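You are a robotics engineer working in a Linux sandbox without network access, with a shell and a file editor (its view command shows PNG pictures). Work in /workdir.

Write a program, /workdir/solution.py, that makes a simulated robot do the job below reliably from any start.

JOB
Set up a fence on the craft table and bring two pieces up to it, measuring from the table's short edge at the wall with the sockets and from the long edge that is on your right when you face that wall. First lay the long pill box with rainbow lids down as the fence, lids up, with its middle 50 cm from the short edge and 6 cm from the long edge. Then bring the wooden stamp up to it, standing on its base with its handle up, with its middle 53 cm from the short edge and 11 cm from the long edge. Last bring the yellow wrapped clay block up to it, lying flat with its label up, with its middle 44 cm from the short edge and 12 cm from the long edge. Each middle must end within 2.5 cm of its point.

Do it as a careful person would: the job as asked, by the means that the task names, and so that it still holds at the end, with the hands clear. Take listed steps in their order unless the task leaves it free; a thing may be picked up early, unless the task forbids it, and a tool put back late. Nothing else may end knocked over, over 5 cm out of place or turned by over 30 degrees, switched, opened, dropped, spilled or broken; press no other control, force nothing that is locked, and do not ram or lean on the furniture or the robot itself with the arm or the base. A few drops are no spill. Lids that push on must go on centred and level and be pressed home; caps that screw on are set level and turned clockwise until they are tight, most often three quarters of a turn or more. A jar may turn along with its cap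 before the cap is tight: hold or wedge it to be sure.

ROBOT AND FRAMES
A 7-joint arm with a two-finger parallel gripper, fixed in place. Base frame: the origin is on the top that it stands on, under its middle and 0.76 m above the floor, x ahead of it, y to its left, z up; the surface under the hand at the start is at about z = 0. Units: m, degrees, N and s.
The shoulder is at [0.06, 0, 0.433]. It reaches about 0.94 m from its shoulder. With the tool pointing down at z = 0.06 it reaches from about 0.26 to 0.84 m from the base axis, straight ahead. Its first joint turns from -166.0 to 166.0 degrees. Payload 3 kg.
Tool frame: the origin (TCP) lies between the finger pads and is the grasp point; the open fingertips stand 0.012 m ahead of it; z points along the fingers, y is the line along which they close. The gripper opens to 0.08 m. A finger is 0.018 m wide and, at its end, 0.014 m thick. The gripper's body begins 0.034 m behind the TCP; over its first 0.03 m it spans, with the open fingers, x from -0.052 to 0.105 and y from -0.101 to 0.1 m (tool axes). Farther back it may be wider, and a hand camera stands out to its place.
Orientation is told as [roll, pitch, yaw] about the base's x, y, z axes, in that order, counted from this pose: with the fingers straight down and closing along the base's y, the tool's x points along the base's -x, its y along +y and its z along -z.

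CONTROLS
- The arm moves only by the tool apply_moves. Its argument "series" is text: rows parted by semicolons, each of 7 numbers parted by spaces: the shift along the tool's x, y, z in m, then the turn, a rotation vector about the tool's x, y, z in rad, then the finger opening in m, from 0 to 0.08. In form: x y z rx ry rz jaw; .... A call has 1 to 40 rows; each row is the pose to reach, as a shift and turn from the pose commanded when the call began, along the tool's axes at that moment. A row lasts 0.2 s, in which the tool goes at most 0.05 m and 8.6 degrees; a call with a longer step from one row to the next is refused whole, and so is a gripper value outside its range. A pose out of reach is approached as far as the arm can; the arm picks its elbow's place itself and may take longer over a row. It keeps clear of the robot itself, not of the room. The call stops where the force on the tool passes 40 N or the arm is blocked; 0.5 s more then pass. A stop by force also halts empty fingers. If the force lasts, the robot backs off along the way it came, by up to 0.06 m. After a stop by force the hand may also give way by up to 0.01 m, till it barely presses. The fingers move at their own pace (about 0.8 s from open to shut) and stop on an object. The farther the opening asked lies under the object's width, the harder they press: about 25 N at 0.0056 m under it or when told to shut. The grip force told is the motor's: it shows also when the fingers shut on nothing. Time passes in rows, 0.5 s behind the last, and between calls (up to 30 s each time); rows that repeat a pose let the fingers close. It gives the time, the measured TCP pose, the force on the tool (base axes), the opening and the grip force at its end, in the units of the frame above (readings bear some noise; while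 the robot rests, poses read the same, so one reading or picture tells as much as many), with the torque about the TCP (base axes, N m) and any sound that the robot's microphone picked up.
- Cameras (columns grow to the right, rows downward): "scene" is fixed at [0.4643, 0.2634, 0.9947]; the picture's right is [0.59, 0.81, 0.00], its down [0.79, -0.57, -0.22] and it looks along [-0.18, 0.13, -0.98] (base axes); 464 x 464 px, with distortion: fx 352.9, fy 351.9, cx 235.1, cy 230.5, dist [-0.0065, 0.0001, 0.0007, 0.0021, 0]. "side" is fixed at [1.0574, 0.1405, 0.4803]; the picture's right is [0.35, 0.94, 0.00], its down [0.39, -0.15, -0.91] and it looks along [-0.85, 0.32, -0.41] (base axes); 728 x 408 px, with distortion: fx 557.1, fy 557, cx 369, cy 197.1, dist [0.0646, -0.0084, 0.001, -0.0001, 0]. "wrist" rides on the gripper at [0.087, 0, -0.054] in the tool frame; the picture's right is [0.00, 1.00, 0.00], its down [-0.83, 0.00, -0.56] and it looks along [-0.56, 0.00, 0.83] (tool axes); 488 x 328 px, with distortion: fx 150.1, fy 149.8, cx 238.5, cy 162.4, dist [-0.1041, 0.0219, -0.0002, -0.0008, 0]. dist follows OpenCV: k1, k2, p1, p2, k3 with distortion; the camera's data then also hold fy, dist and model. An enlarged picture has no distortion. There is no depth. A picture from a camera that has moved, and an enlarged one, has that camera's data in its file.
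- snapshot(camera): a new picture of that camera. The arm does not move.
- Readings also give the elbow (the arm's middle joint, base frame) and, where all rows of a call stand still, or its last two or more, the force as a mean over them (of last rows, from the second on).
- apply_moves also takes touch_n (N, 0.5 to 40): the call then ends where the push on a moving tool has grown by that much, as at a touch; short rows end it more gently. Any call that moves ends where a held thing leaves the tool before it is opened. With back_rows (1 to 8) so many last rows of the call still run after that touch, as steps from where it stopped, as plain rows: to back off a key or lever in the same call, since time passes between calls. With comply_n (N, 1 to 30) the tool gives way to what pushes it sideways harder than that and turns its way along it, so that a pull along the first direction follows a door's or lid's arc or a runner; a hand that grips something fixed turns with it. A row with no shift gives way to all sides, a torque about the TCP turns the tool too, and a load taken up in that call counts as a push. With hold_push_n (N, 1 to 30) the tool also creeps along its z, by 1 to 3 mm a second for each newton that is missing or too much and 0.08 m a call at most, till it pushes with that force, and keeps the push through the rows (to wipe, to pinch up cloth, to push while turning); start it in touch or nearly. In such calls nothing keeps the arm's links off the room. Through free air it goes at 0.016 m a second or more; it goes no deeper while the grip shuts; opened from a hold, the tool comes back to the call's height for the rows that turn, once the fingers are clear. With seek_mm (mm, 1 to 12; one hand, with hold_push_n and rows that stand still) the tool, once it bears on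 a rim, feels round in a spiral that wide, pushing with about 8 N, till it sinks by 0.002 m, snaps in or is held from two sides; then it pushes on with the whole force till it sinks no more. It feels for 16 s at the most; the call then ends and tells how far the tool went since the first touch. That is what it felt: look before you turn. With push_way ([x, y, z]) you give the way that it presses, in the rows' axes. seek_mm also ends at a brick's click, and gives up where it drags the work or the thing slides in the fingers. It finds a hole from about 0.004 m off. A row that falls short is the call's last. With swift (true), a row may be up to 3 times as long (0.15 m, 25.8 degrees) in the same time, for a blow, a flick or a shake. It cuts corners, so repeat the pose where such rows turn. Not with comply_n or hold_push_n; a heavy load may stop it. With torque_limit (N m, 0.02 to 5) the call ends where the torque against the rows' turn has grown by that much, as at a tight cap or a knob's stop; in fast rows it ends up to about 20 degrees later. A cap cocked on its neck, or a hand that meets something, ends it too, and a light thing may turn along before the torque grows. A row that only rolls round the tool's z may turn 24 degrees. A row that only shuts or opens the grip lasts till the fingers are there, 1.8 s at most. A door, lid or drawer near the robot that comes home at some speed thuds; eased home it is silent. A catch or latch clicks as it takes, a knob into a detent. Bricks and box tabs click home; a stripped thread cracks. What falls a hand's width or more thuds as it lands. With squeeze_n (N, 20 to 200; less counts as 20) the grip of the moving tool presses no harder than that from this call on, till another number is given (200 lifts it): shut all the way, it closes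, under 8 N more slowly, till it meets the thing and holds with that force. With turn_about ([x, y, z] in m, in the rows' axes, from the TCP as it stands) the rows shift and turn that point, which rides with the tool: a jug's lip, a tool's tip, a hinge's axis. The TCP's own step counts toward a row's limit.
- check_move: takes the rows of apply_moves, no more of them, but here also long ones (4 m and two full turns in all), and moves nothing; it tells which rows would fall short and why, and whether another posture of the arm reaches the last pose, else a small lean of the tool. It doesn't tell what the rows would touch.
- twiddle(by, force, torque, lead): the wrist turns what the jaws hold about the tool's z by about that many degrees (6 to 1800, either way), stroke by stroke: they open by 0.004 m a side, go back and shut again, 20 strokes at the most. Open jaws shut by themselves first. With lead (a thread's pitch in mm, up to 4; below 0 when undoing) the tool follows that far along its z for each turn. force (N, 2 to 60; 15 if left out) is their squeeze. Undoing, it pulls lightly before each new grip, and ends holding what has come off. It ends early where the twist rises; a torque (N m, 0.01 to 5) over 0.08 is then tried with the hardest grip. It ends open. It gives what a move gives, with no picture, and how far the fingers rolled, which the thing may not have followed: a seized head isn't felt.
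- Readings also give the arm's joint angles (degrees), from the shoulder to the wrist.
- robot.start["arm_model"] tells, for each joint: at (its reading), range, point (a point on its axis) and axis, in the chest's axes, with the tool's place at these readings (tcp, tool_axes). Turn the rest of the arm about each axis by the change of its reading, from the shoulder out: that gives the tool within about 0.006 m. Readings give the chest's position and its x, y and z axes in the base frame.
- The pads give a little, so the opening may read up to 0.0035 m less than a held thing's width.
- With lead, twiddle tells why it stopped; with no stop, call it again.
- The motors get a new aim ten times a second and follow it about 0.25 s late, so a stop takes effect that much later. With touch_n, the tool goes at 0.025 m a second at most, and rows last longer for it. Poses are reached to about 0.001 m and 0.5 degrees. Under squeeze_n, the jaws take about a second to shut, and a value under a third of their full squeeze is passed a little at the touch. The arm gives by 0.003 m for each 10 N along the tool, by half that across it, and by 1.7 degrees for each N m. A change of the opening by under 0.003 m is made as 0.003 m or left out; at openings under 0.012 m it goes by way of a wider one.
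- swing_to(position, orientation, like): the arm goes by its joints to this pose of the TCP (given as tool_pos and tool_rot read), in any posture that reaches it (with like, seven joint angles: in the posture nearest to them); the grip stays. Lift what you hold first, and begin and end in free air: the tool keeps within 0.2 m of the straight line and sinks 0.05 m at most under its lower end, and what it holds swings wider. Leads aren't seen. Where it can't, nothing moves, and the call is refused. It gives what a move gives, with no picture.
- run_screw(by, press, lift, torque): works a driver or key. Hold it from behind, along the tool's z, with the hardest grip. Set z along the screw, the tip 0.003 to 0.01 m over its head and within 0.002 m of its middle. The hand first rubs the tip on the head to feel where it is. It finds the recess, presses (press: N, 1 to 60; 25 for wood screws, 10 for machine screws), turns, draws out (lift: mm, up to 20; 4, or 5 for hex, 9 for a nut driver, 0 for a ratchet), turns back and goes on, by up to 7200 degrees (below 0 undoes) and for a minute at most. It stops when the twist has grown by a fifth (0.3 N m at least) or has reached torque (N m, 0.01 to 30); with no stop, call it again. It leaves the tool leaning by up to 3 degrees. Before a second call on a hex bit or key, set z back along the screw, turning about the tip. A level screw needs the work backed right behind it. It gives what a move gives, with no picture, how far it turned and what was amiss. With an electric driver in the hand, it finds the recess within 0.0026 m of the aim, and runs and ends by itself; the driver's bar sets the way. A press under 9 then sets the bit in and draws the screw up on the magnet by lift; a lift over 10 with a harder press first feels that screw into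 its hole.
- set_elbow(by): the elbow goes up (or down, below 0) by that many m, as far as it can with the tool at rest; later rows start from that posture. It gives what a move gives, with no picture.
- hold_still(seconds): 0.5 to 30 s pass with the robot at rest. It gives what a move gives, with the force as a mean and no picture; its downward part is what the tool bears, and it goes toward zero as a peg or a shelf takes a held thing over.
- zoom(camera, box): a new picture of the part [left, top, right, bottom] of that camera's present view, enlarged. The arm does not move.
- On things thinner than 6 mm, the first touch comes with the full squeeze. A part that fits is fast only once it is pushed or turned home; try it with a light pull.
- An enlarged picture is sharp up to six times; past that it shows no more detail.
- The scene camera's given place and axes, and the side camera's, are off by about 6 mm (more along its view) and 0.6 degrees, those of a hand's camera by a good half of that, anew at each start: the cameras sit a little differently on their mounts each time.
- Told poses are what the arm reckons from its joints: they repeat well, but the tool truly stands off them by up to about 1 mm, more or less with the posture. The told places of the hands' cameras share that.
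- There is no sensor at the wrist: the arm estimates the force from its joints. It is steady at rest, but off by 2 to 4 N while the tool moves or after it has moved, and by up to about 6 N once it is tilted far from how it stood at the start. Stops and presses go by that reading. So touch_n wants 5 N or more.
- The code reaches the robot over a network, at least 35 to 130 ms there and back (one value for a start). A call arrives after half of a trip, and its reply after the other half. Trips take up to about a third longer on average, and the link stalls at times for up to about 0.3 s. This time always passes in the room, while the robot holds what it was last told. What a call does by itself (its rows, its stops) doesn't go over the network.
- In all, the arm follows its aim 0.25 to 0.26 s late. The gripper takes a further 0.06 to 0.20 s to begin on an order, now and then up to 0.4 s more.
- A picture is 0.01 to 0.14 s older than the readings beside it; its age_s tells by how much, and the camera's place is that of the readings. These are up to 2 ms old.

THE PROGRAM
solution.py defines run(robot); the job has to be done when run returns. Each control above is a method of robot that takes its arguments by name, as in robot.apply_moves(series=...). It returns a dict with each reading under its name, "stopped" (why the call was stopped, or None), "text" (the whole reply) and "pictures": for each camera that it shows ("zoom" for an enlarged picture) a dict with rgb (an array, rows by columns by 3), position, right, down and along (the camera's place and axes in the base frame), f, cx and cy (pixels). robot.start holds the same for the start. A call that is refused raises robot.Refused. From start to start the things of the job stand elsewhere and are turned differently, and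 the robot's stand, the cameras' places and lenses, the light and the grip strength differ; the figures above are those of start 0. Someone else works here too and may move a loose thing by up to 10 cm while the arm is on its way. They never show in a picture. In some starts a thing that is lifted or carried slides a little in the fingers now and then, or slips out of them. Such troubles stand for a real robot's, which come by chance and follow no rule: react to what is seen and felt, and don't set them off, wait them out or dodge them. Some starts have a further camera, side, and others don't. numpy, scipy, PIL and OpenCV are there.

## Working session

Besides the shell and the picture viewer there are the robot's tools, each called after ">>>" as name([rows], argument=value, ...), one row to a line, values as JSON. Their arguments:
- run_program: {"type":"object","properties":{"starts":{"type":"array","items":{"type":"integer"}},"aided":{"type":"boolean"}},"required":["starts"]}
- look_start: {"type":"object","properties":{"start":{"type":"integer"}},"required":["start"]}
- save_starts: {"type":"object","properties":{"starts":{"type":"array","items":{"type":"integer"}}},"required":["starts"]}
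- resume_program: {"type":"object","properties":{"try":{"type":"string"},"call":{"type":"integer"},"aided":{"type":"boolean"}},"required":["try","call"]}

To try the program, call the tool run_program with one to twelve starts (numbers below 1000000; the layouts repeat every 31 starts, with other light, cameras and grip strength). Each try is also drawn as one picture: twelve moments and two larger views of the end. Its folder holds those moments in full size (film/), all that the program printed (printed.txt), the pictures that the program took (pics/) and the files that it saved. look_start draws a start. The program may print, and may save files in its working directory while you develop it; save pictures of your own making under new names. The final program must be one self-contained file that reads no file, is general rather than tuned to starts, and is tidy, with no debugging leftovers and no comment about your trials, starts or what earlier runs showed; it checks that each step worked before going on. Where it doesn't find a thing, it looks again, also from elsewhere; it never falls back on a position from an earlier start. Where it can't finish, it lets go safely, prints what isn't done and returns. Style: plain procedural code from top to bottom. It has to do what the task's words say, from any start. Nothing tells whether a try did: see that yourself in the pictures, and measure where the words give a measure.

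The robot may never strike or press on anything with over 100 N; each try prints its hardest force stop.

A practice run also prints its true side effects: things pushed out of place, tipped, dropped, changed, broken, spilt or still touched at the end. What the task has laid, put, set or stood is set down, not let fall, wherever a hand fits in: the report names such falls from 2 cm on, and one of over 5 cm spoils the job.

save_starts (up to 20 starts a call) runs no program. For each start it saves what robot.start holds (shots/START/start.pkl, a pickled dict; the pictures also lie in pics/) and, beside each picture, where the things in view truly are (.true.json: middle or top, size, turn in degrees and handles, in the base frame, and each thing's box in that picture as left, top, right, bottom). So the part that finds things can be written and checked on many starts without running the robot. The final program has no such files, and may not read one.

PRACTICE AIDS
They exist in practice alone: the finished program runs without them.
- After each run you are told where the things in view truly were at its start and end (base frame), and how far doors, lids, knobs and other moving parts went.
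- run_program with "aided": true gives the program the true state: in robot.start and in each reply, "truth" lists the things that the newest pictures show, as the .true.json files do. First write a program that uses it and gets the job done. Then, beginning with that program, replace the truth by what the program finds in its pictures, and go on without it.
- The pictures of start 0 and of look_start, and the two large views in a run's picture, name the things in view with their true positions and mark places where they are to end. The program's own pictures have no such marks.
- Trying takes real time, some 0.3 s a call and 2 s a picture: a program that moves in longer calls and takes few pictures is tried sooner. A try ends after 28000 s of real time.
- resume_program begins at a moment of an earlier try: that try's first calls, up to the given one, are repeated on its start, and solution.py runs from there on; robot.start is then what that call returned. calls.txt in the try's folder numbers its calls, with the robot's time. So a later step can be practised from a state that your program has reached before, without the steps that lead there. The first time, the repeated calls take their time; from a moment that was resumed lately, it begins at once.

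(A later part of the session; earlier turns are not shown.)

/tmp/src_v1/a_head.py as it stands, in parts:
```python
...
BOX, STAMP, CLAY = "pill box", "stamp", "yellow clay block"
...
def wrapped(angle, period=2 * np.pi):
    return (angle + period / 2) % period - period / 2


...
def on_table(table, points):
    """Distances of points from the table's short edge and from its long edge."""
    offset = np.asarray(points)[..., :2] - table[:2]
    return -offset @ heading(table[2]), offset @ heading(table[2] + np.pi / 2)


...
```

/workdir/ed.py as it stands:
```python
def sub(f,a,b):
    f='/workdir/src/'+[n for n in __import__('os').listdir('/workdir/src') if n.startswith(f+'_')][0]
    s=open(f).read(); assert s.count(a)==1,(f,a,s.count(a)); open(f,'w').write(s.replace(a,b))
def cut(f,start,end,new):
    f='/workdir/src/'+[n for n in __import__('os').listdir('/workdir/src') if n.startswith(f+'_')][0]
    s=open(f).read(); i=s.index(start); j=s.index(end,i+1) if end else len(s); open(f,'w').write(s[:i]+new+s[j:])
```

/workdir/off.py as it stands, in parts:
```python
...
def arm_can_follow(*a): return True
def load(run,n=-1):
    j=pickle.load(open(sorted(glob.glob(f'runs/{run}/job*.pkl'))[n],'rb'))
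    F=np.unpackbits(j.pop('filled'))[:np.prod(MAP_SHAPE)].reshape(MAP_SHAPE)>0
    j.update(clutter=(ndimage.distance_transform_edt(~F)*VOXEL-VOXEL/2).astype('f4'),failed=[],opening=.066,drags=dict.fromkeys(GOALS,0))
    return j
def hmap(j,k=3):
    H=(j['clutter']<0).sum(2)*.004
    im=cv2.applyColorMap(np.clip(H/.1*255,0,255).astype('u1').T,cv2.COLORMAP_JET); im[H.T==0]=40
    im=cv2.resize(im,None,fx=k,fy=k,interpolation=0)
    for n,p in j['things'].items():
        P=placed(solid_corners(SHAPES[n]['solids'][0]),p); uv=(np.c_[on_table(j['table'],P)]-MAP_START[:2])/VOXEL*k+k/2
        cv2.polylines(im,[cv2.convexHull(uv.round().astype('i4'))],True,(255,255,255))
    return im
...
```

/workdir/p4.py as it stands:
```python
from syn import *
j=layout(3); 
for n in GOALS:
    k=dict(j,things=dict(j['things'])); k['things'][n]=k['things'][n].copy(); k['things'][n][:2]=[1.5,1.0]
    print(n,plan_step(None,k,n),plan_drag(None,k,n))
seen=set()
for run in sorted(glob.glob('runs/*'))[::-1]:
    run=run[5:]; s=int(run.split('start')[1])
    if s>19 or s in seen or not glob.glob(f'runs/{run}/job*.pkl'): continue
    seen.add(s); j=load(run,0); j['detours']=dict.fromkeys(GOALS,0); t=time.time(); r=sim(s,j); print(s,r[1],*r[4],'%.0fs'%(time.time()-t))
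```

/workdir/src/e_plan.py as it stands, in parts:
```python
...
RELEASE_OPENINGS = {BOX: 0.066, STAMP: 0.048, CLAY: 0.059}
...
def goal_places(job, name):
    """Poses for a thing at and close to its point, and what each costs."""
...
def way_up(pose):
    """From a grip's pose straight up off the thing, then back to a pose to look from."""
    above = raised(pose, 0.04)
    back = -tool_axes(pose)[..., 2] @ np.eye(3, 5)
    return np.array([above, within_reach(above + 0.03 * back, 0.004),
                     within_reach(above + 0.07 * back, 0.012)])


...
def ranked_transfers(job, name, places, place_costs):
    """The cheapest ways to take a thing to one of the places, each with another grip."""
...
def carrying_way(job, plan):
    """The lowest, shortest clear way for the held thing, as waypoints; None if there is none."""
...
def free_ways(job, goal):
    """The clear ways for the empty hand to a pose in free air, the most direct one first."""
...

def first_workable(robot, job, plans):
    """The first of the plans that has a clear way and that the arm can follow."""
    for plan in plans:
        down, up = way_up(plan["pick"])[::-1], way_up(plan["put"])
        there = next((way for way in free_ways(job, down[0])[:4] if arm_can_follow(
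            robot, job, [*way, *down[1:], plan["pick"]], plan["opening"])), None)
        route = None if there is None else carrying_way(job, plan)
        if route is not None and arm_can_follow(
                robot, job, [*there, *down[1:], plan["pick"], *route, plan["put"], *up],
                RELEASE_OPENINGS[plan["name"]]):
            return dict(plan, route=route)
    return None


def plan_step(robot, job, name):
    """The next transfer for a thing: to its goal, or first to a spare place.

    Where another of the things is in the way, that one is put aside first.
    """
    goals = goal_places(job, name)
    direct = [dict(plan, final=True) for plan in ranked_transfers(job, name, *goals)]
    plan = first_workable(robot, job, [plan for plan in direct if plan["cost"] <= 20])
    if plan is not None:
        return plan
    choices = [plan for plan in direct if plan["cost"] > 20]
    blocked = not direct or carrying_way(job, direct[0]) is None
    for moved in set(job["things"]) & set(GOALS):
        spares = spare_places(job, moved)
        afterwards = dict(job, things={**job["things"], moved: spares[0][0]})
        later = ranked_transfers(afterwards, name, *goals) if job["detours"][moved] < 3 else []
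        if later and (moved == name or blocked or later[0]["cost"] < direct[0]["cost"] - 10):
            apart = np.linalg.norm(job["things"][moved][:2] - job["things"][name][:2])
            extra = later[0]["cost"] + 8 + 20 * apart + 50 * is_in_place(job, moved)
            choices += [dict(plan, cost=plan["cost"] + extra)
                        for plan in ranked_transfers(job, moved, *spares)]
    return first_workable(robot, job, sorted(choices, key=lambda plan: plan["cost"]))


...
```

>>> run_program(starts=[47,32,37,49,31,42])

```text
start 47: the program ran to its end; ended at 142 s after 91 calls; force stops 0; side effects: none; picture: runs/021_start47/film.png
truly, at the start (base frame, m): pill box middle [0.294, 0.065, 0.011], turned 0.0 degrees; craft table top [0.2, 0.19, 0.0], turned 0.0 degrees; rubber stamp middle [0.661, 0.159, 0.039], turned 90.0 degrees; wrapped clay block middle [0.781, -0.1, 0.008], turned 0.0 degrees; thirty second key middle [0.55, 0.447, 0.075], slid to -0.0 (shut 0.0, open 0.002); sixty second key middle [0.6, 0.447, 0.075], slid to -0.0 (shut 0.0, open 0.002); clay offcut middle [0.445, 0.315, 0.002], turned 20.0 degrees; clay offcut middle [0.469, 0.335, 0.002], turned 90.0 degrees; glass eye middle [0.478, 0.244, 0.006], turned -120.0 degrees; glass eye middle [0.507, 0.25, 0.006], turned -80.0 degrees; glass eye middle [0.472, 0.222, 0.006], turned 160.0 degrees; uv lamp middle [0.575, 0.468, 0.037], turned 0.0 degrees; dial middle [0.63, 0.26, 0.048], turned to 0.0 degrees (shut 0.0, open 355.0); glass eye middle [0.502, 0.217, 0.006], turned -160.0 degrees; uv lamp tray middle [0.575, 0.432, 0.02], slid to 0.0 (shut 0.0, open 0.095); finished eye tray middle [0.49, 0.205, 0.005], turned 0.0 degrees
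truly, at the end (base frame, m): pill box middle [0.55, -0.123, 0.011], turned 0.0 degrees; craft table top [0.2, 0.19, 0.0], turned 0.0 degrees; rubber stamp middle [0.518, -0.069, 0.039], turned 0.0 degrees; wrapped clay block middle [0.612, -0.054, 0.008], turned -15.0 degrees; tuesday lid middle [0.498, -0.124, 0.024], turned to -0.0 degrees (shut 0.0, open 125.0); wednesday lid middle [0.524, -0.124, 0.024], turned to -0.0 degrees (shut 0.0, open 125.0); monday lid middle [0.472, -0.125, 0.024], turned to -0.0 degrees (shut 0.0, open 125.0); thursday lid middle [0.55, -0.124, 0.024], turned to -0.0 degrees (shut 0.0, open 125.0); friday lid middle [0.576, -0.124, 0.024], turned to -0.0 degrees (shut 0.0, open 125.0); saturday lid middle [0.602, -0.124, 0.024], turned to -0.0 degrees (shut 0.0, open 125.0); sunday lid middle [0.628, -0.124, 0.024], turned to -0.0 degrees (shut 0.0, open 125.0); glass eye middle [0.517, 0.162, 0.006], turned 40.0 degrees; glass eye middle [0.47, 0.167, 0.006], turned 0.0 degrees; wrapped clay block middle [0.368, 0.13, 0.008], turned 0.0 degrees; glass eye middle [0.461, 0.187, 0.006], turned 80.0 degrees; glass eye middle [0.515, 0.193, 0.006], turned 120.0 degrees
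truly, parts that move: thirty second key slides from 0 (shut) to 2 (open) mm: -0 at the start, -0 to -0 on the way, -0 at the end; sixty second key slides from 0 (shut) to 2 (open) mm: -0 at the start, -0 to -0 on the way, -0 at the end; dial turns from 0 (shut) to 355 (open) degrees: 0 at the start, 0 to 0 on the way, 0 at the end; uv lamp tray slides from 0 (shut) to 95 (open) mm: 0 at the start, 0 to 0 on the way, 0 at the end; sunday lid turns from 0 (shut) to 125 (open) degrees: -0 at the start, -0 to -0 on the way, -0 at the end; saturday lid turns from 0 (shut) to 125 (open) degrees: -0 at the start, -0 to -0 on the way, -0 at the end; friday lid turns from 0 (shut) to 125 (open) degrees: -0 at the start, -0 to -0 on the way, -0 at the end; thursday lid turns from 0 (shut) to 125 (open) degrees: -0 at the start, -0 to -0 on the way, -0 at the end
The pill box is 0.3 cm from its point.
The stamp is 0.2 cm from its point.
The yellow clay block is 0.5 cm from its point.

start 32: the program ran to its end; ended at 184 s after 116 calls; force stops 0; side effects: none; picture: runs/021_start32/film.png
truly, at the start (base frame, m): pill box middle [0.392, 0.085, 0.011], turned 0.0 degrees; craft table top [0.45, 0.24, 0.0], turned 0.0 degrees; rubber stamp middle [0.657, 0.12, 0.039], turned 90.0 degrees; wrapped clay block middle [0.895, 0.226, 0.008], turned -48.0 degrees; sunday lid middle [0.47, 0.084, 0.024], turned to -0.0 degrees (shut 0.0, open 125.0); saturday lid middle [0.444, 0.084, 0.024], turned to -0.0 degrees (shut 0.0, open 125.0); wrapped clay block middle [0.465, 0.18, 0.008], turned 0.0 degrees; friday lid middle [0.418, 0.084, 0.024], turned to -0.0 degrees (shut 0.0, open 125.0); thursday lid middle [0.392, 0.084, 0.024], turned to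 -0.0 degrees (shut 0.0, open 125.0); wednesday lid middle [0.366, 0.084, 0.024], turned to -0.0 degrees (shut 0.0, open 125.0); tuesday lid middle [0.34, 0.084, 0.024], turned to -0.0 degrees (shut 0.0, open 125.0); monday lid middle [0.314, 0.084, 0.024], turned to -0.0 degrees (shut 0.0, open 125.0); glass eye middle [0.711, 0.237, 0.006], turned 80.0 degrees; glass eye middle [0.72, 0.217, 0.006], turned 0.0 degrees; glass eye middle [0.722, 0.272, 0.006], turned 160.0 degrees; finished eye tray middle [0.74, 0.255, 0.005], turned 0.0 degrees
truly, at the end (base frame, m): pill box middle [0.796, -0.073, 0.011], turned 0.0 degrees; craft table top [0.45, 0.24, 0.0], turned 0.0 degrees; rubber stamp middle [0.764, -0.019, 0.039], turned 0.0 degrees; wrapped clay block middle [0.858, 0.0, 0.008], turned -103.0 degrees; tuesday lid middle [0.745, -0.074, 0.024], turned to -0.0 degrees (shut 0.0, open 125.0); wednesday lid middle [0.771, -0.074, 0.024], turned to -0.0 degrees (shut 0.0, open 125.0); monday lid middle [0.719, -0.074, 0.024], turned to -0.0 degrees (shut 0.0, open 125.0); thursday lid middle [0.797, -0.074, 0.024], turned to -0.0 degrees (shut 0.0, open 125.0); friday lid middle [0.823, -0.074, 0.024], turned to -0.0 degrees (shut 0.0, open 125.0); saturday lid middle [0.849, -0.074, 0.024], turned to -0.0 degrees (shut 0.0, open 125.0); sunday lid middle [0.875, -0.074, 0.024], turned to -0.0 degrees (shut 0.0, open 125.0); glass eye middle [0.767, 0.212, 0.006], turned 40.0 degrees; glass eye middle [0.72, 0.217, 0.006], turned 0.0 degrees; glass eye middle [0.711, 0.237, 0.006], turned 80.0 degrees; glass eye middle [0.765, 0.243, 0.006], turned 120.0 degrees; finished eye tray middle [0.74, 0.255, 0.005], turned 0.0 degrees
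truly, parts that move: sunday lid turns from 0 (shut) to 125 (open) degrees: -0 at the start, -0 to -0 on the way, -0 at the end; saturday lid turns from 0 (shut) to 125 (open) degrees: -0 at the start, -0 to -0 on the way, -0 at the end; friday lid turns from 0 (shut) to 125 (open) degrees: -0 at the start, -0 to -0 on the way, -0 at the end; thursday lid turns from 0 (shut) to 125 (open) degrees: -0 at the start, -0 to -0 on the way, -0 at the end; wednesday lid turns from 0 (shut) to 125 (open) degrees: -0 at the start, -0 to -0 on the way, -0 at the end; tuesday lid turns from 0 (shut) to 125 (open) degrees: -0 at the start, -0 to -0 on the way, -0 at the end; monday lid turns from 0 (shut) to 125 (open) degrees: -0 at the start, -0 to -0 on the way, -0 at the end; dial turns from 0 (shut) to 355 (open) degrees: 0 at the start, 0 to 0 on the way, 0 at the end
yellow clay block NO PLAN
yellow clay block NO PLAN
drag c38 yellow [0.421 0.348] [0.466 0.27 ] [210.  40.]
 dragged [-0.4, 1.6, 3.6] 0.005
The yellow clay block is no longer where it was.
yellow F c14 from 0.446 0.277 off-0.010 pit-15 yaw 42>-15 op 0.08 to 0.440 0.129 lift 0.025 2
The pill box is 0.3 cm from its point.
The stamp is 0.2 cm from its point.
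The yellow clay block is 0.9 cm from its point.

start 37: the program ran to its end; ended at 183 s after 106 calls; force stops 0; side effects: none; picture: runs/021_start37/film.png
truly, at the start (base frame, m): pill box middle [0.429, -0.313, 0.011], turned -45.0 degrees; craft table top [0.276, -0.007, 0.0], turned -45.0 degrees; rubber stamp middle [0.504, -0.617, 0.039], turned 45.0 degrees; wrapped clay block middle [0.633, -0.589, 0.008], turned -36.0 degrees; monday lid middle [0.373, -0.259, 0.024], turned to -0.0 degrees (shut 0.0, open 125.0); tuesday lid middle [0.392, -0.277, 0.024], turned to -0.0 degrees (shut 0.0, open 125.0); wednesday lid middle [0.41, -0.295, 0.024], turned to -0.0 degrees (shut 0.0, open 125.0); thursday lid middle [0.429, -0.314, 0.024], turned to -0.0 degrees (shut 0.0, open 125.0); friday lid middle [0.447, -0.332, 0.024], turned to -0.0 degrees (shut 0.0, open 125.0); saturday lid middle [0.465, -0.351, 0.024], turned to -0.0 degrees (shut 0.0, open 125.0); sunday lid middle [0.484, -0.369, 0.024], turned to -0.0 degrees (shut 0.0, open 125.0); wrapped clay block middle [0.355, -0.171, 0.008], turned -45.0 degrees; glass eye middle [0.451, -0.214, 0.006], turned -45.0 degrees; glass eye middle [0.48, -0.25, 0.006], turned -5.0 degrees; glass eye middle [0.458, -0.194, 0.006], turned 35.0 degrees; glass eye middle [0.501, -0.228, 0.006], turned 75.0 degrees
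truly, at the end (base frame, m): pill box middle [0.3, -0.473, 0.011], turned -45.0 degrees; craft table top [0.276, -0.007, 0.0], turned -45.0 degrees; rubber stamp middle [0.315, -0.413, 0.039], turned 134.0 degrees; wrapped clay block middle [0.391, -0.468, 0.008], turned -60.0 degrees; tuesday lid middle [0.262, -0.437, 0.024], turned to -0.0 degrees (shut 0.0, open 125.0); wednesday lid middle [0.281, -0.456, 0.024], turned to -0.0 degrees (shut 0.0, open 125.0); monday lid middle [0.244, -0.419, 0.024], turned to -0.0 degrees (shut 0.0, open 125.0); thursday lid middle [0.299, -0.474, 0.024], turned to -0.0 degrees (shut 0.0, open 125.0); friday lid middle [0.317, -0.493, 0.024], turned to -0.0 degrees (shut 0.0, open 125.0); saturday lid middle [0.336, -0.511, 0.024], turned to -0.0 degrees (shut 0.0, open 125.0); sunday lid middle [0.354, -0.529, 0.024], turned to -0.0 degrees (shut 0.0, open 125.0); glass eye middle [0.48, -0.25, 0.006], turned -5.0 degrees; wrapped clay block middle [0.355, -0.171, 0.008], turned -45.0 degrees; glass eye middle [0.451, -0.214, 0.006], turned -45.0 degrees; glass eye middle [0.458, -0.194, 0.006], turned 35.0 degrees; glass eye middle [0.501, -0.228, 0.006], turned 75.0 degrees
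truly, parts that move: monday lid turns from 0 (shut) to 125 (open) degrees: -0 at the start, -0 to -0 on the way, -0 at the end; tuesday lid turns from 0 (shut) to 125 (open) degrees: -0 at the start, -0 to -0 on the way, -0 at the end; wednesday lid turns from 0 (shut) to 125 (open) degrees: -0 at the start, -0 to -0 on the way, -0 at the end; thursday lid turns from 0 (shut) to 125 (open) degrees: -0 at the start, -0 to -0 on the way, -0 at the end; friday lid turns from 0 (shut) to 125 (open) degrees: -0 at the start, -0 to -0 on the way, -0 at the end; saturday lid turns from 0 (shut) to 125 (open) degrees: -0 at the start, -0 to -0 on the way, -0 at the end; sunday lid turns from 0 (shut) to 125 (open) degrees: -0 at the start, -0 to -0 on the way, -0 at the end; mixer switch turns from -12 (shut) to 12 (open) degrees: -12 at the start, -12 to -12 on the way, -12 at the end
yellow clay block NO PLAN
 travel False [ 0.61 -0.54  0.2  -2.1   0.  ] [-102.1, 25.9, 38.9, 137.3, -36.7, 27.2, -77.5]
 travel False [ 0.62 -0.58  0.2  -0.8  -0.25] [-102.1, 25.9, 38.9, 137.3, -36.7, 27.2, -77.5]
 travel False [ 0.58 -0.56  0.2   0.6   0.  ] [-102.1, 25.9, 38.9, 137.3, -36.7, 27.2, -77.5]
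 travel False [ 0.62 -0.58  0.2   2.2   0.2 ] [-102.1, 25.9, 38.9, 137.3, -36.7, 27.2, -77.5]
yellow clay block NO PLAN
drag c14 yellow [0.182 0.21 ] [0.245 0.146] [149.  30.]
 dragged [3.4, 0.6, 3.9] 0.0056
The yellow clay block is no longer where it was.
The pill box is 0.3 cm from its point.
The stamp is 0.4 cm from its point.
The yellow clay block is 0.5 cm from its point.

start 49: the program ran to its end; ended at 189 s after 109 calls; force stops 0; side effects: none; picture: runs/021_start49/film.png
truly, at the start (base frame, m): pill box middle [0.27, -0.065, 0.011], turned 0.0 degrees; craft table top [0.3, 0.19, 0.0], turned 0.0 degrees; rubber stamp middle [0.698, 0.03, 0.039], turned 90.0 degrees; wrapped clay block middle [0.763, 0.154, 0.008], turned -86.0 degrees; sunday lid middle [0.348, -0.066, 0.024], turned to -0.0 degrees (shut 0.0, open 125.0); saturday lid middle [0.322, -0.066, 0.024], turned to -0.0 degrees (shut 0.0, open 125.0); friday lid middle [0.296, -0.066, 0.024], turned to -0.0 degrees (shut 0.0, open 125.0); thursday lid middle [0.27, -0.066, 0.024], turned to -0.0 degrees (shut 0.0, open 125.0); wednesday lid middle [0.244, -0.066, 0.024], turned to -0.0 degrees (shut 0.0, open 125.0); tuesday lid middle [0.218, -0.066, 0.024], turned to -0.0 degrees (shut 0.0, open 125.0); monday lid middle [0.192, -0.066, 0.024], turned to -0.0 degrees (shut 0.0, open 125.0); glass eye middle [0.57, 0.167, 0.006], turned 0.0 degrees; glass eye middle [0.617, 0.162, 0.006], turned 40.0 degrees
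truly, at the end (base frame, m): pill box middle [0.65, -0.123, 0.011], turned 1.0 degrees; craft table top [0.3, 0.19, 0.0], turned 0.0 degrees; rubber stamp middle [0.616, -0.069, 0.039], turned 3.0 degrees; wrapped clay block middle [0.71, -0.062, 0.008], turned 90.0 degrees; tuesday lid middle [0.598, -0.125, 0.024], turned to -0.0 degrees (shut 0.0, open 125.0); wednesday lid middle [0.624, -0.125, 0.024], turned to -0.0 degrees (shut 0.0, open 125.0); monday lid middle [0.572, -0.125, 0.024], turned to -0.0 degrees (shut 0.0, open 125.0); thursday lid middle [0.65, -0.124, 0.024], turned to -0.0 degrees (shut 0.0, open 125.0); friday lid middle [0.676, -0.124, 0.024], turned to -0.0 degrees (shut 0.0, open 125.0); saturday lid middle [0.702, -0.124, 0.024], turned to -0.0 degrees (shut 0.0, open 125.0); sunday lid middle [0.728, -0.123, 0.024], turned to -0.0 degrees (shut 0.0, open 125.0); glass eye middle [0.617, 0.162, 0.006], turned 40.0 degrees; glass eye middle [0.57, 0.167, 0.006], turned 0.0 degrees; glass eye middle [0.561, 0.187, 0.006], turned 80.0 degrees; glass eye middle [0.615, 0.193, 0.006], turned 120.0 degrees; finished eye tray middle [0.59, 0.205, 0.005], turned 0.0 degrees
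truly, parts that move: sunday lid turns from 0 (shut) to 125 (open) degrees: -0 at the start, -0 to -0 on the way, -0 at the end; saturday lid turns from 0 (shut) to 125 (open) degrees: -0 at the start, -0 to -0 on the way, -0 at the end; friday lid turns from 0 (shut) to 125 (open) degrees: -0 at the start, -0 to -0 on the way, -0 at the end; thursday lid turns from 0 (shut) to 125 (open) degrees: -0 at the start, -0 to -0 on the way, -0 at the end; wednesday lid turns from 0 (shut) to 125 (open) degrees: -0 at the start, -0 to -0 on the way, -0 at the end; tuesday lid turns from 0 (shut) to 125 (open) degrees: -0 at the start, -0 to -0 on the way, -0 at the end; monday lid turns from 0 (shut) to 125 (open) degrees: -0 at the start, -0 to -0 on the way, -0 at the end; mixer switch turns from -12 (shut) to 12 (open) degrees: -12 at the start, -12 to -12 on the way, -12 at the end
yellow F c100 from 0.387 0.333 off0.020 pit8 yaw 4>75 op 0.08 to 0.440 0.124 lift 0.025 3
yellow F c21 from 0.388 0.332 off0.015 pit37 yaw -86>90 op 0.08 to 0.440 0.120 lift 0.040 3
The pill box is 0.3 cm from its point.
The stamp is 0.5 cm from its point.
The yellow clay block is 0.2 cm from its point.

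start 31: the program ran to its end; ended at 155 s after 94 calls; force stops 0; side effects: none; picture: runs/021_start31/film.png
truly, at the start (base frame, m): pill box middle [0.229, 0.257, 0.011], turned 45.0 degrees; craft table top [0.149, 0.488, 0.0], turned 45.0 degrees; rubber stamp middle [0.279, 0.52, 0.039], turned 135.0 degrees; wrapped clay block middle [0.445, 0.595, 0.008], turned 146.0 degrees; sunday lid middle [0.285, 0.312, 0.024], turned to -0.0 degrees (shut 0.0, open 125.0); saturday lid middle [0.267, 0.293, 0.024], turned to -0.0 degrees (shut 0.0, open 125.0); friday lid middle [0.248, 0.275, 0.024], turned to -0.0 degrees (shut 0.0, open 125.0); thursday lid middle [0.23, 0.257, 0.024], turned to -0.0 degrees (shut 0.0, open 125.0); wednesday lid middle [0.211, 0.238, 0.024], turned to -0.0 degrees (shut 0.0, open 125.0); tuesday lid middle [0.193, 0.22, 0.024], turned to -0.0 degrees (shut 0.0, open 125.0); monday lid middle [0.175, 0.202, 0.024], turned to -0.0 degrees (shut 0.0, open 125.0); wrapped clay block middle [0.199, 0.453, 0.008], turned 45.0 degrees
truly, at the end (base frame, m): pill box middle [0.616, 0.513, 0.011], turned 46.0 degrees; craft table top [0.149, 0.488, 0.0], turned 45.0 degrees; rubber stamp middle [0.556, 0.529, 0.039], turned -135.0 degrees; wrapped clay block middle [0.607, 0.608, 0.008], turned -149.0 degrees; tuesday lid middle [0.581, 0.475, 0.024], turned to -0.0 degrees (shut 0.0, open 125.0); wednesday lid middle [0.599, 0.494, 0.024], turned to -0.0 degrees (shut 0.0, open 125.0); monday lid middle [0.562, 0.456, 0.024], turned to -0.0 degrees (shut 0.0, open 125.0); thursday lid middle [0.617, 0.512, 0.024], turned to -0.0 degrees (shut 0.0, open 125.0); friday lid middle [0.635, 0.531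, 0.024], turned to -0.0 degrees (shut 0.0, open 125.0); saturday lid middle [0.653, 0.549, 0.024], turned to -0.0 degrees (shut 0.0, open 125.0); sunday lid middle [0.672, 0.568, 0.024], turned to -0.0 degrees (shut 0.0, open 125.0); glass eye middle [0.392, 0.692, 0.006], turned 85.0 degrees; glass eye middle [0.356, 0.662, 0.006], turned 45.0 degrees; glass eye middle [0.335, 0.67, 0.006], turned 125.0 degrees; glass eye middle [0.37, 0.712, 0.006], turned 165.0 degrees; finished eye tray middle [0.343, 0.703, 0.005], turned 45.0 degrees
truly, parts that move: sunday lid turns from 0 (shut) to 125 (open) degrees: -0 at the start, -0 to -0 on the way, -0 at the end; saturday lid turns from 0 (shut) to 125 (open) degrees: -0 at the start, -0 to -0 on the way, -0 at the end; friday lid turns from 0 (shut) to 125 (open) degrees: -0 at the start, -0 to -0 on the way, -0 at the end; thursday lid turns from 0 (shut) to 125 (open) degrees: -0 at the start, -0 to -0 on the way, -0 at the end; wednesday lid turns from 0 (shut) to 125 (open) degrees: -0 at the start, -0 to -0 on the way, -0 at the end; tuesday lid turns from 0 (shut) to 125 (open) degrees: -0 at the start, -0 to -0 on the way, -0 at the end; monday lid turns from 0 (shut) to 125 (open) degrees: -0 at the start, -0 to -0 on the way, -0 at the end; dial turns from 0 (shut) to 355 (open) degrees: 0 at the start, 0 to 0 on the way, 0 at the end
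 untwisted [45.3, -0.6, 8.3, 145.1, 0.5, 35.3, -46.4] None
yellow F c14 from 0.563 0.233 off0.005 pit20 yaw 100>165 op 0.08 to 0.440 0.129 lift 0.060 2
The pill box is 0.4 cm from its point.
The stamp is 0.2 cm from its point.
The yellow clay block is 1.0 cm from its point.

start 42: the program ran to its end; ended at 150 s after 93 calls; force stops 0; side effects: none; picture: runs/021_start42/film.png
truly, at the start (base frame, m): pill box middle [0.254, 0.131, 0.011], turned 45.0 degrees; craft table top [0.007, 0.346, 0.0], turned 45.0 degrees; rubber stamp middle [0.371, 0.24, 0.039], turned 135.0 degrees; wrapped clay block middle [0.383, 0.672, 0.008], turned -1.0 degrees; sunday lid middle [0.31, 0.185, 0.024], turned to -0.0 degrees (shut 0.0, open 125.0); saturday lid middle [0.291, 0.167, 0.024], turned to -0.0 degrees (shut 0.0, open 125.0); friday lid middle [0.273, 0.148, 0.024], turned to -0.0 degrees (shut 0.0, open 125.0); thursday lid middle [0.255, 0.13, 0.024], turned to -0.0 degrees (shut 0.0, open 125.0); wednesday lid middle [0.236, 0.112, 0.024], turned to -0.0 degrees (shut 0.0, open 125.0); tuesday lid middle [0.218, 0.093, 0.024], turned to -0.0 degrees (shut 0.0, open 125.0); monday lid middle [0.199, 0.075, 0.024], turned to -0.0 degrees (shut 0.0, open 125.0); glass eye middle [0.251, 0.551, 0.006], turned 85.0 degrees; glass eye middle [0.214, 0.521, 0.006], turned 45.0 degrees
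truly, at the end (base frame, m): pill box middle [0.475, 0.37, 0.011], turned 46.0 degrees; craft table top [0.007, 0.346, 0.0], turned 45.0 degrees; rubber stamp middle [0.412, 0.384, 0.039], turned -134.0 degrees; wrapped clay block middle [0.467, 0.461, 0.008], turned -60.0 degrees; tuesday lid middle [0.439, 0.333, 0.024], turned to -0.0 degrees (shut 0.0, open 125.0); wednesday lid middle [0.457, 0.351, 0.024], turned to -0.0 degrees (shut 0.0, open 125.0); monday lid middle [0.421, 0.314, 0.024], turned to -0.0 degrees (shut 0.0, open 125.0); thursday lid middle [0.475, 0.37, 0.024], turned to -0.0 degrees (shut 0.0, open 125.0); friday lid middle [0.493, 0.388, 0.024], turned to -0.0 degrees (shut 0.0, open 125.0); saturday lid middle [0.512, 0.407, 0.024], turned to -0.0 degrees (shut 0.0, open 125.0); sunday lid middle [0.53, 0.426, 0.024], turned to -0.0 degrees (shut 0.0, open 125.0); glass eye middle [0.251, 0.551, 0.006], turned 85.0 degrees; glass eye middle [0.214, 0.521, 0.006], turned 45.0 degrees; glass eye middle [0.194, 0.529, 0.006], turned 125.0 degrees; glass eye middle [0.228, 0.571, 0.006], turned 165.0 degrees; finished eye tray middle [0.202, 0.562, 0.005], turned 45.0 degrees
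truly, parts that move: sunday lid turns from 0 (shut) to 125 (open) degrees: -0 at the start, -0 to -0 on the way, -0 at the end; saturday lid turns from 0 (shut) to 125 (open) degrees: -0 at the start, -0 to -0 on the way, -0 at the end; friday lid turns from 0 (shut) to 125 (open) degrees: -0 at the start, -0 to 0.1 on the way, -0 at the end; thursday lid turns from 0 (shut) to 125 (open) degrees: -0 at the start, -0 to -0 on the way, -0 at the end; wednesday lid turns from 0 (shut) to 125 (open) degrees: -0 at the start, -0 to -0 on the way, -0 at the end; tuesday lid turns from 0 (shut) to 125 (open) degrees: -0 at the start, -0 to -0 on the way, -0 at the end; monday lid turns from 0 (shut) to 125 (open) degrees: -0 at the start, -0 to -0 on the way, -0 at the end; mixer switch turns from -12 (shut) to 12 (open) degrees: -12 at the start, -12 to -12 on the way, -12 at the end
yellow F c9 from 0.352 0.335 off0.005 pit8 yaw 135>75 op 0.08 to 0.440 0.124 lift 0.025 3
The pill box is 0.4 cm from its point.
The stamp is 0.5 cm from its point.
The yellow clay block is 0.6 cm from its point.
```

```bash
cd /workdir && cat runs/021_start31/log.txt | cut -c1-200 && cat > q1.py <<'E'
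from off import *
j=load('021_start31',-1)
cv2.imwrite('viz/q1.png',hmap(j,4))
print({k:np.round(on_table(j['table'],v),3) for k,v in j['things'].items()})
goals=goal_places(j,CLAY)
P=ranked_transfers(j,CLAY,*goals)
for p in P[:12]:
    r=carrying_way(j,p)
    print(round(p['cost'],1),p['grip'].round(2),np.degrees(wrapped(p['pick'][3]-j['table'][2])).round(),np.degrees(wrapped(p['put'][3]-j['table'][2])).round(),None if r is None else ((r[0,2]-p['pick'][2]).round(3),len(r)))
E
python q1.py
```

```text
 travel True [0.33 0.37 0.28 1.74 0.  ] [-38.8, -3.7, 86.5, 143.9, 5.9, 36.8, -109.2]
 untwisted [45.3, -0.6, 8.3, 145.1, 0.5, 35.3, -46.4] None
pill b F c2 from 0.954 0.150 off0.000 pit0 yaw 180>-180 op 0.074 to 0.500 0.056 lift 0.025 2
 travel True [0.23 0.26 0.12 3.92 0.  ] [45.3, -0.6, 8.4, 144.9, -0.3, 35.6, -45.7]
 feel left 0.0001  [1.7, -0.8, 0.1]
 close pill b z 0.055 fit 0.76 sight 1.00 [0. 0. 0. 0. 0.]
 feel left -0.0003  [0.5, -0.7, 0.5]
 close pill b z 0.014 fit 0.76 sight 0.94 [0.  0.  0.  0.3 0. ]
 grip 0.0417 40.1 [0.9, 0.0, 2.7] [62.1, 42.9, -8.4, 156.9, -17.2, -20.2, -152.5]
 carried True 0.0417 [6.16e-01 5.14e-01 3.90e-02 3.93e+00 3.00e-03]
 feel left 0.0006  [1.0, -1.6, -1.1]
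 feel left 0.0049 stopped in row 6: the force on the tool changed by as much as was aske [0.4, -0.8, 0.0]
 after pill b [0.5004 0.0561] [0. 0.] t 78.2
stamp F c3 from 0.734 0.302 off0.000 pit0 yaw -87>-0 op 0.07 to 0.533 0.110 lift 0.025 2
 travel True [ 0.28  0.52  0.17 -0.73  0.  ] [33.7, 63.1, 13.6, 66.5, -15.9, 52.1, -175.3]
 feel left 0.0001  [1.3, -2.4, -0.2]
 close stamp z 0.100 fit 0.74 sight 1.00 [0. 0. 0. 1. 0.]
 feel left -0.0002  [1.4, -2.2, -0.3]
 close stamp z 0.059 fit 0.73 sight 1.00 [0.5 0.  0.  0.  0. ]
 grip 0.03 40.9 [1.4, -2.2, -0.3] [96.5, 49.0, -25.3, 114.9, 45.8, 26.6, 81.6]
 carried True 0.0297 [ 0.555  0.528  0.084  0.782 -0.005]
 feel left -0.0003  [0.7, -0.8, -0.4]
 feel left 0.0047 stopped in row 8: the force on the tool changed by as much as was aske [1.3, -1.1, 0.4]
 after stamp [0.5316 0.1102] [91.  0.] t 112.6
yellow F c14 from 0.563 0.233 off0.005 pit20 yaw 100>165 op 0.08 to 0.440 0.129 lift 0.060 2
 travel True [0.42 0.61 0.12 2.53 0.35] [59.0, 51.7, -15.7, 81.2, 15.9, 49.1, -6.3]
 feel left 0.0004  [1.7, -1.7, 1.5]
 close yellow z 0.057 fit 0.78 sight 1.00 [0. 0. 0. 0. 0.]
 feel left -0.0001  [0.6, -2.1, 0.2]
 close yellow z 0.017 fit 0.80 sight 1.00 [0. 0. 0. 0. 0.]
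 grip 0.0513 40.5 [1.0, -1.7, 0.4] [67.4, 69.6, -8.9, 71.6, -16.8, 43.6, -68.1]
 carried True 0.0513 [0.603 0.604 0.077 3.663 0.353]
 feel left -0.0001  [1.9, -1.4, 0.2]
 feel left 0.0049 stopped in row 8: the force on the tool changed by as much as was aske [2.4, -1.6, 1.1]
 after yellow [0.4394 0.1296] [-15.   0.] t 147.8
 travel True [ 0.54  0.52  0.24  0.82 -0.25] [40.5, 62.4, 10.9, 73.6, -31.7, 27.9, -139.8]
{'yellow clay block': array([0.563, 0.233]), 'purple clay block': array([0.838, 0.308]), 'pill box': array([0.5  , 0.056]), 'stamp': array([0.532, 0.11 ])}
14.3 [0.   0.01 0.35] 100.0 165.0 (np.float64(0.06), 2)
14.7 [ 3.14 -0.01 -0.26] -80.0 -15.0 (np.float64(0.06), 3)
14.8 [0.   0.01 0.44] 100.0 165.0 (np.float64(0.06), 2)
15.4 [0.   0.01 0.35] 100.0 165.0 (np.float64(0.06), 2)
15.5 [ 4.71 -0.   -0.44] 10.0 -15.0 (np.float64(0.04), 3)
15.7 [ 3.14 -0.02 -0.26] -80.0 -15.0 (np.float64(0.06), 3)
15.7 [ 4.71 -0.01 -0.44] 10.0 -15.0 (np.float64(0.04), 3)
15.8 [1.57 0.01 0.44] -170.0 165.0 (np.float64(0.04), 3)
15.8 [3.14 0.01 0.35] -80.0 165.0 (np.float64(0.06), 4)
16.0 [0.   0.01 0.44] 100.0 165.0 (np.float64(0.06), 2)
16.0 [1.57 0.01 0.35] -170.0 165.0 (np.float64(0.04), 3)
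16.0 [ 4.71 -0.01 -0.26] 10.0 -15.0 (np.float64(0.04), 4)
```

View /workdir/runs/021_start31/film.png

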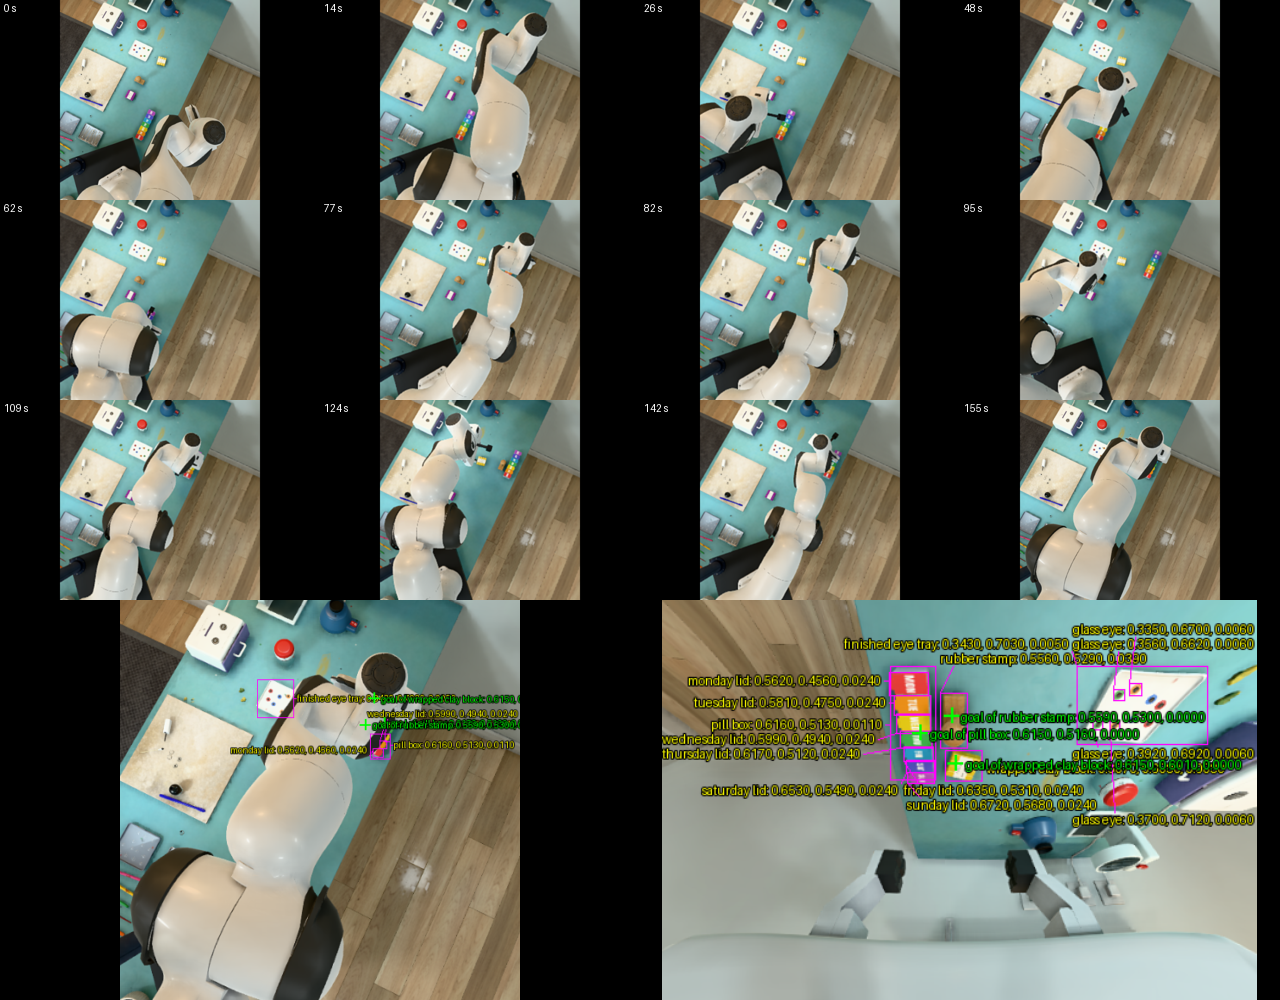

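```bash
cd /workdir && cat ed.py && cp -r src src_v1 && python - <<'E'
from ed import *
cut('e','def first_workable','def plan_step','''def arm_can_do(robot, job, plan):
    """Whether the arm can get to the grip by a clear way and follow the plan from there."""
    down, up = way_up(plan["pick"])[::-1], way_up(plan["put"])
    there = next((way for way in free_ways(job, down[0])[:4] if arm_can_follow(
        robot, job, [*way, *down[1:], plan["pick"]], plan["opening"])), None)
    return there is not None and arm_can_follow(
        robot, job, [*there, *down[1:], plan["pick"], *plan["route"], plan["put"], *up],
        RELEASE_OPENINGS[plan["name"]])


def best_workable(robot, job, plans):
    """The cheapest of the plans that can be done, with its route; a high route costs more."""
    while plans:
        plan, *plans = sorted(plans, key=lambda plan: plan["cost"])
        if "route" in plan:
            if arm_can_do(robot, job, plan):
                return plan
            continue
        route = carrying_way(job, plan)
        if route is not None:
            high = max(route[0, 2] - plan["pick"][2] - 0.04, 0.0)
            plans.insert(0, dict(plan, route=route, cost=plan["cost"] + 250 * high))
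    return None


''')
sub('e','plan = first_workable(robot, job, [plan for plan in direct if plan["cost"] <= 20])','plan = best_workable(robot, job, [plan for plan in direct if plan["cost"] <= 20])')
sub('e','return first_workable(robot, job, sorted(choices, key=lambda plan: plan["cost"]))','return best_workable(robot, job, choices)')
E
grep -n "workable" src/*.py; sed -n 1,60p syn.py; time python p4.py
```

```text
def sub(f,a,b):
    f='/workdir/src/'+[n for n in __import__('os').listdir('/workdir/src') if n.startswith(f+'_')][0]
    s=open(f).read(); assert s.count(a)==1,(f,a,s.count(a)); open(f,'w').write(s.replace(a,b))
def cut(f,start,end,new):
    f='/workdir/src/'+[n for n in __import__('os').listdir('/workdir/src') if n.startswith(f+'_')][0]
    s=open(f).read(); i=s.index(start); j=s.index(end,i+1) if end else len(s); open(f,'w').write(s[:i]+new+s[j:])
src/e_plan.py:256:def best_workable(robot, job, plans):
src/e_plan.py:278:    plan = best_workable(robot, job, [plan for plan in direct if plan["cost"] <= 20])
src/e_plan.py:292:    return best_workable(robot, job, choices)
import os; os.environ['OMP_NUM_THREADS']='1'; os.environ['OPENBLAS_NUM_THREADS']='1'
from off import *
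import multiprocessing as mp
def log(*a): pass
import off; off.log=log
RUNS=['013_start1','014_start8','014_start9','015_start15','014_start11','015_start16','015_start13','015_start17','013_start6','008_start7','015_start14','015_start12']
def layout(seed):
    r=np.random.default_rng(seed); j=load(RUNS[seed%len(RUNS)],0); T=j['table']
    j['things']={BYSTANDER:j['things'][BYSTANDER]}; j['detours']=dict.fromkeys(GOALS,0)
    for n in GOALS:
        while True:
            u,v=r.uniform(.15,1.0),r.uniform(.02,.4)
            p=np.r_[table_point(T,u,v),SHAPES[n]['middle'],T[2]+(r.uniform(0,6.28) if n==CLAY else 0),0]
            rr=np.linalg.norm(p[:2])
            if not .26<rr<(.92 if n==CLAY else .86) or np.hypot(u-GOALS[n][0],v-GOALS[n][1])<.08: continue
            if n==BOX and u<.4 and r.random()<.7: continue
            if free_space(j,placed(surface_points(n),p),j['things']).min()>.008: break
        j['things'][n]=p
    settool(j,survey_poses(T)[-1]); return j
def settool(j,p): j['reading']=dict(j['reading'],tool_pos=list(p[:3]),tool_rot=[0,np.degrees(p[4]),np.degrees(p[3])])
def sim(seed,j=None):
    j=j or layout(seed); T=j['table']; out=[]; worst=0
    desc=' '.join('%s %.2f %.2f r%.2f'%(n[:3],*on_table(T,j['things'][n]),np.linalg.norm(j['things'][n][:2])) for n in GOALS)
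    for _ in range(16):
        und=[n for n in GOALS if not is_in_place(j,n)]
        if not und: return seed,True,worst,desc,out
        n=und[0]; p=plan_step(None,j,n)
        if (p is None or p['cost']>35) and j['drags'][n]<3:
            d=plan_drag(None,j,n)
            if d is not None:
                j['drags'][n]+=1; j['things'][n]=j['things'][n]+d[1]-d[0]; out.append('drag'); settool(j,way_up(d[1])[-1]); continue
        if p is None: return seed,False,worst,desc,out+['NO '+n[:3]]
        m=p['name']; j['detours'][m]+=not p.get('final'); j['things'][m]=p['place']; worst=max(worst,p['cost'])
        out.append('%s%s%.0f/%.0f'%(m[:3],'F' if p.get('final') else 'd',p['cost'],1e3*(p['route'][0,2]-p['pick'][2]))); settool(j,way_up(p['put'])[-1])
    return seed,False,worst,desc,out
if __name__=='__main__':
    S=range(*map(int,sys.argv[1:])) if len(sys.argv)==3 else list(map(int,sys.argv[1:]))
    with mp.Pool(2) as P: R=P.map(sim,S,1)
    print('ok',sum(r[1] for r in R),'of',len(R),'cost>30',sum(r[2]>30 for r in R),'drags',sum('drag' in r[4] for r in R),'extra',sum(len(r[4])>3 for r in R))
    for r in R:
        if not r[1] or r[2]>30 or len(sys.argv)>3: print(r[0],r[1],r[3],' '.join(r[4]))
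pill box None None
stamp None None
yellow clay block None None
17 True pilF1/25 staF4/25 yelF9/25 5s
16 True pilF2/25 staF4/25 yelF7/25 4s
15 True pilF1/25 staF9/25 yelF7/25 4s
14 True pilF3/25 staF3/25 yelF9/25 3s
13 True pilF1/25 staF4/25 yelF7/25 4s
12 True pilF1/25 staF3/25 yelF7/25 4s
9 True pilF1/25 staF3/25 yelF6/25 4s
8 True pilF1/25 staF3/25 yelF7/25 4s
5 True pilF1/25 staF3/25 yelF7/25 4s
4 True pilF7/25 staF3/25 yelF7/25 5s
3 True pilF1/25 staF3/25 yelF7/25 4s
11 True pilF2/40 staF3/25 yelF16/25 6s
6 True pilF3/25 staF4/25 drag yelF7/25 15s
1 True pilF1/25 staF3/25 drag yelF13/25 7s
7 True pilF8/25 staF3/25 yelF6/25 4s
19 True pilF7/25 staF3/25 yelF7/25 5s
18 True pilF3/25 staF3/25 drag yelF7/25 27s
10 True pilF4/25 staF3/25 yelF7/25 3s
0 True pilF1/25 staF3/25 yelF15/25 17s
2 True pilF2/25 staF3/25 yelF7/25 5s
real	2m28.245s
user	2m17.658s
sys	0m10.517s
```

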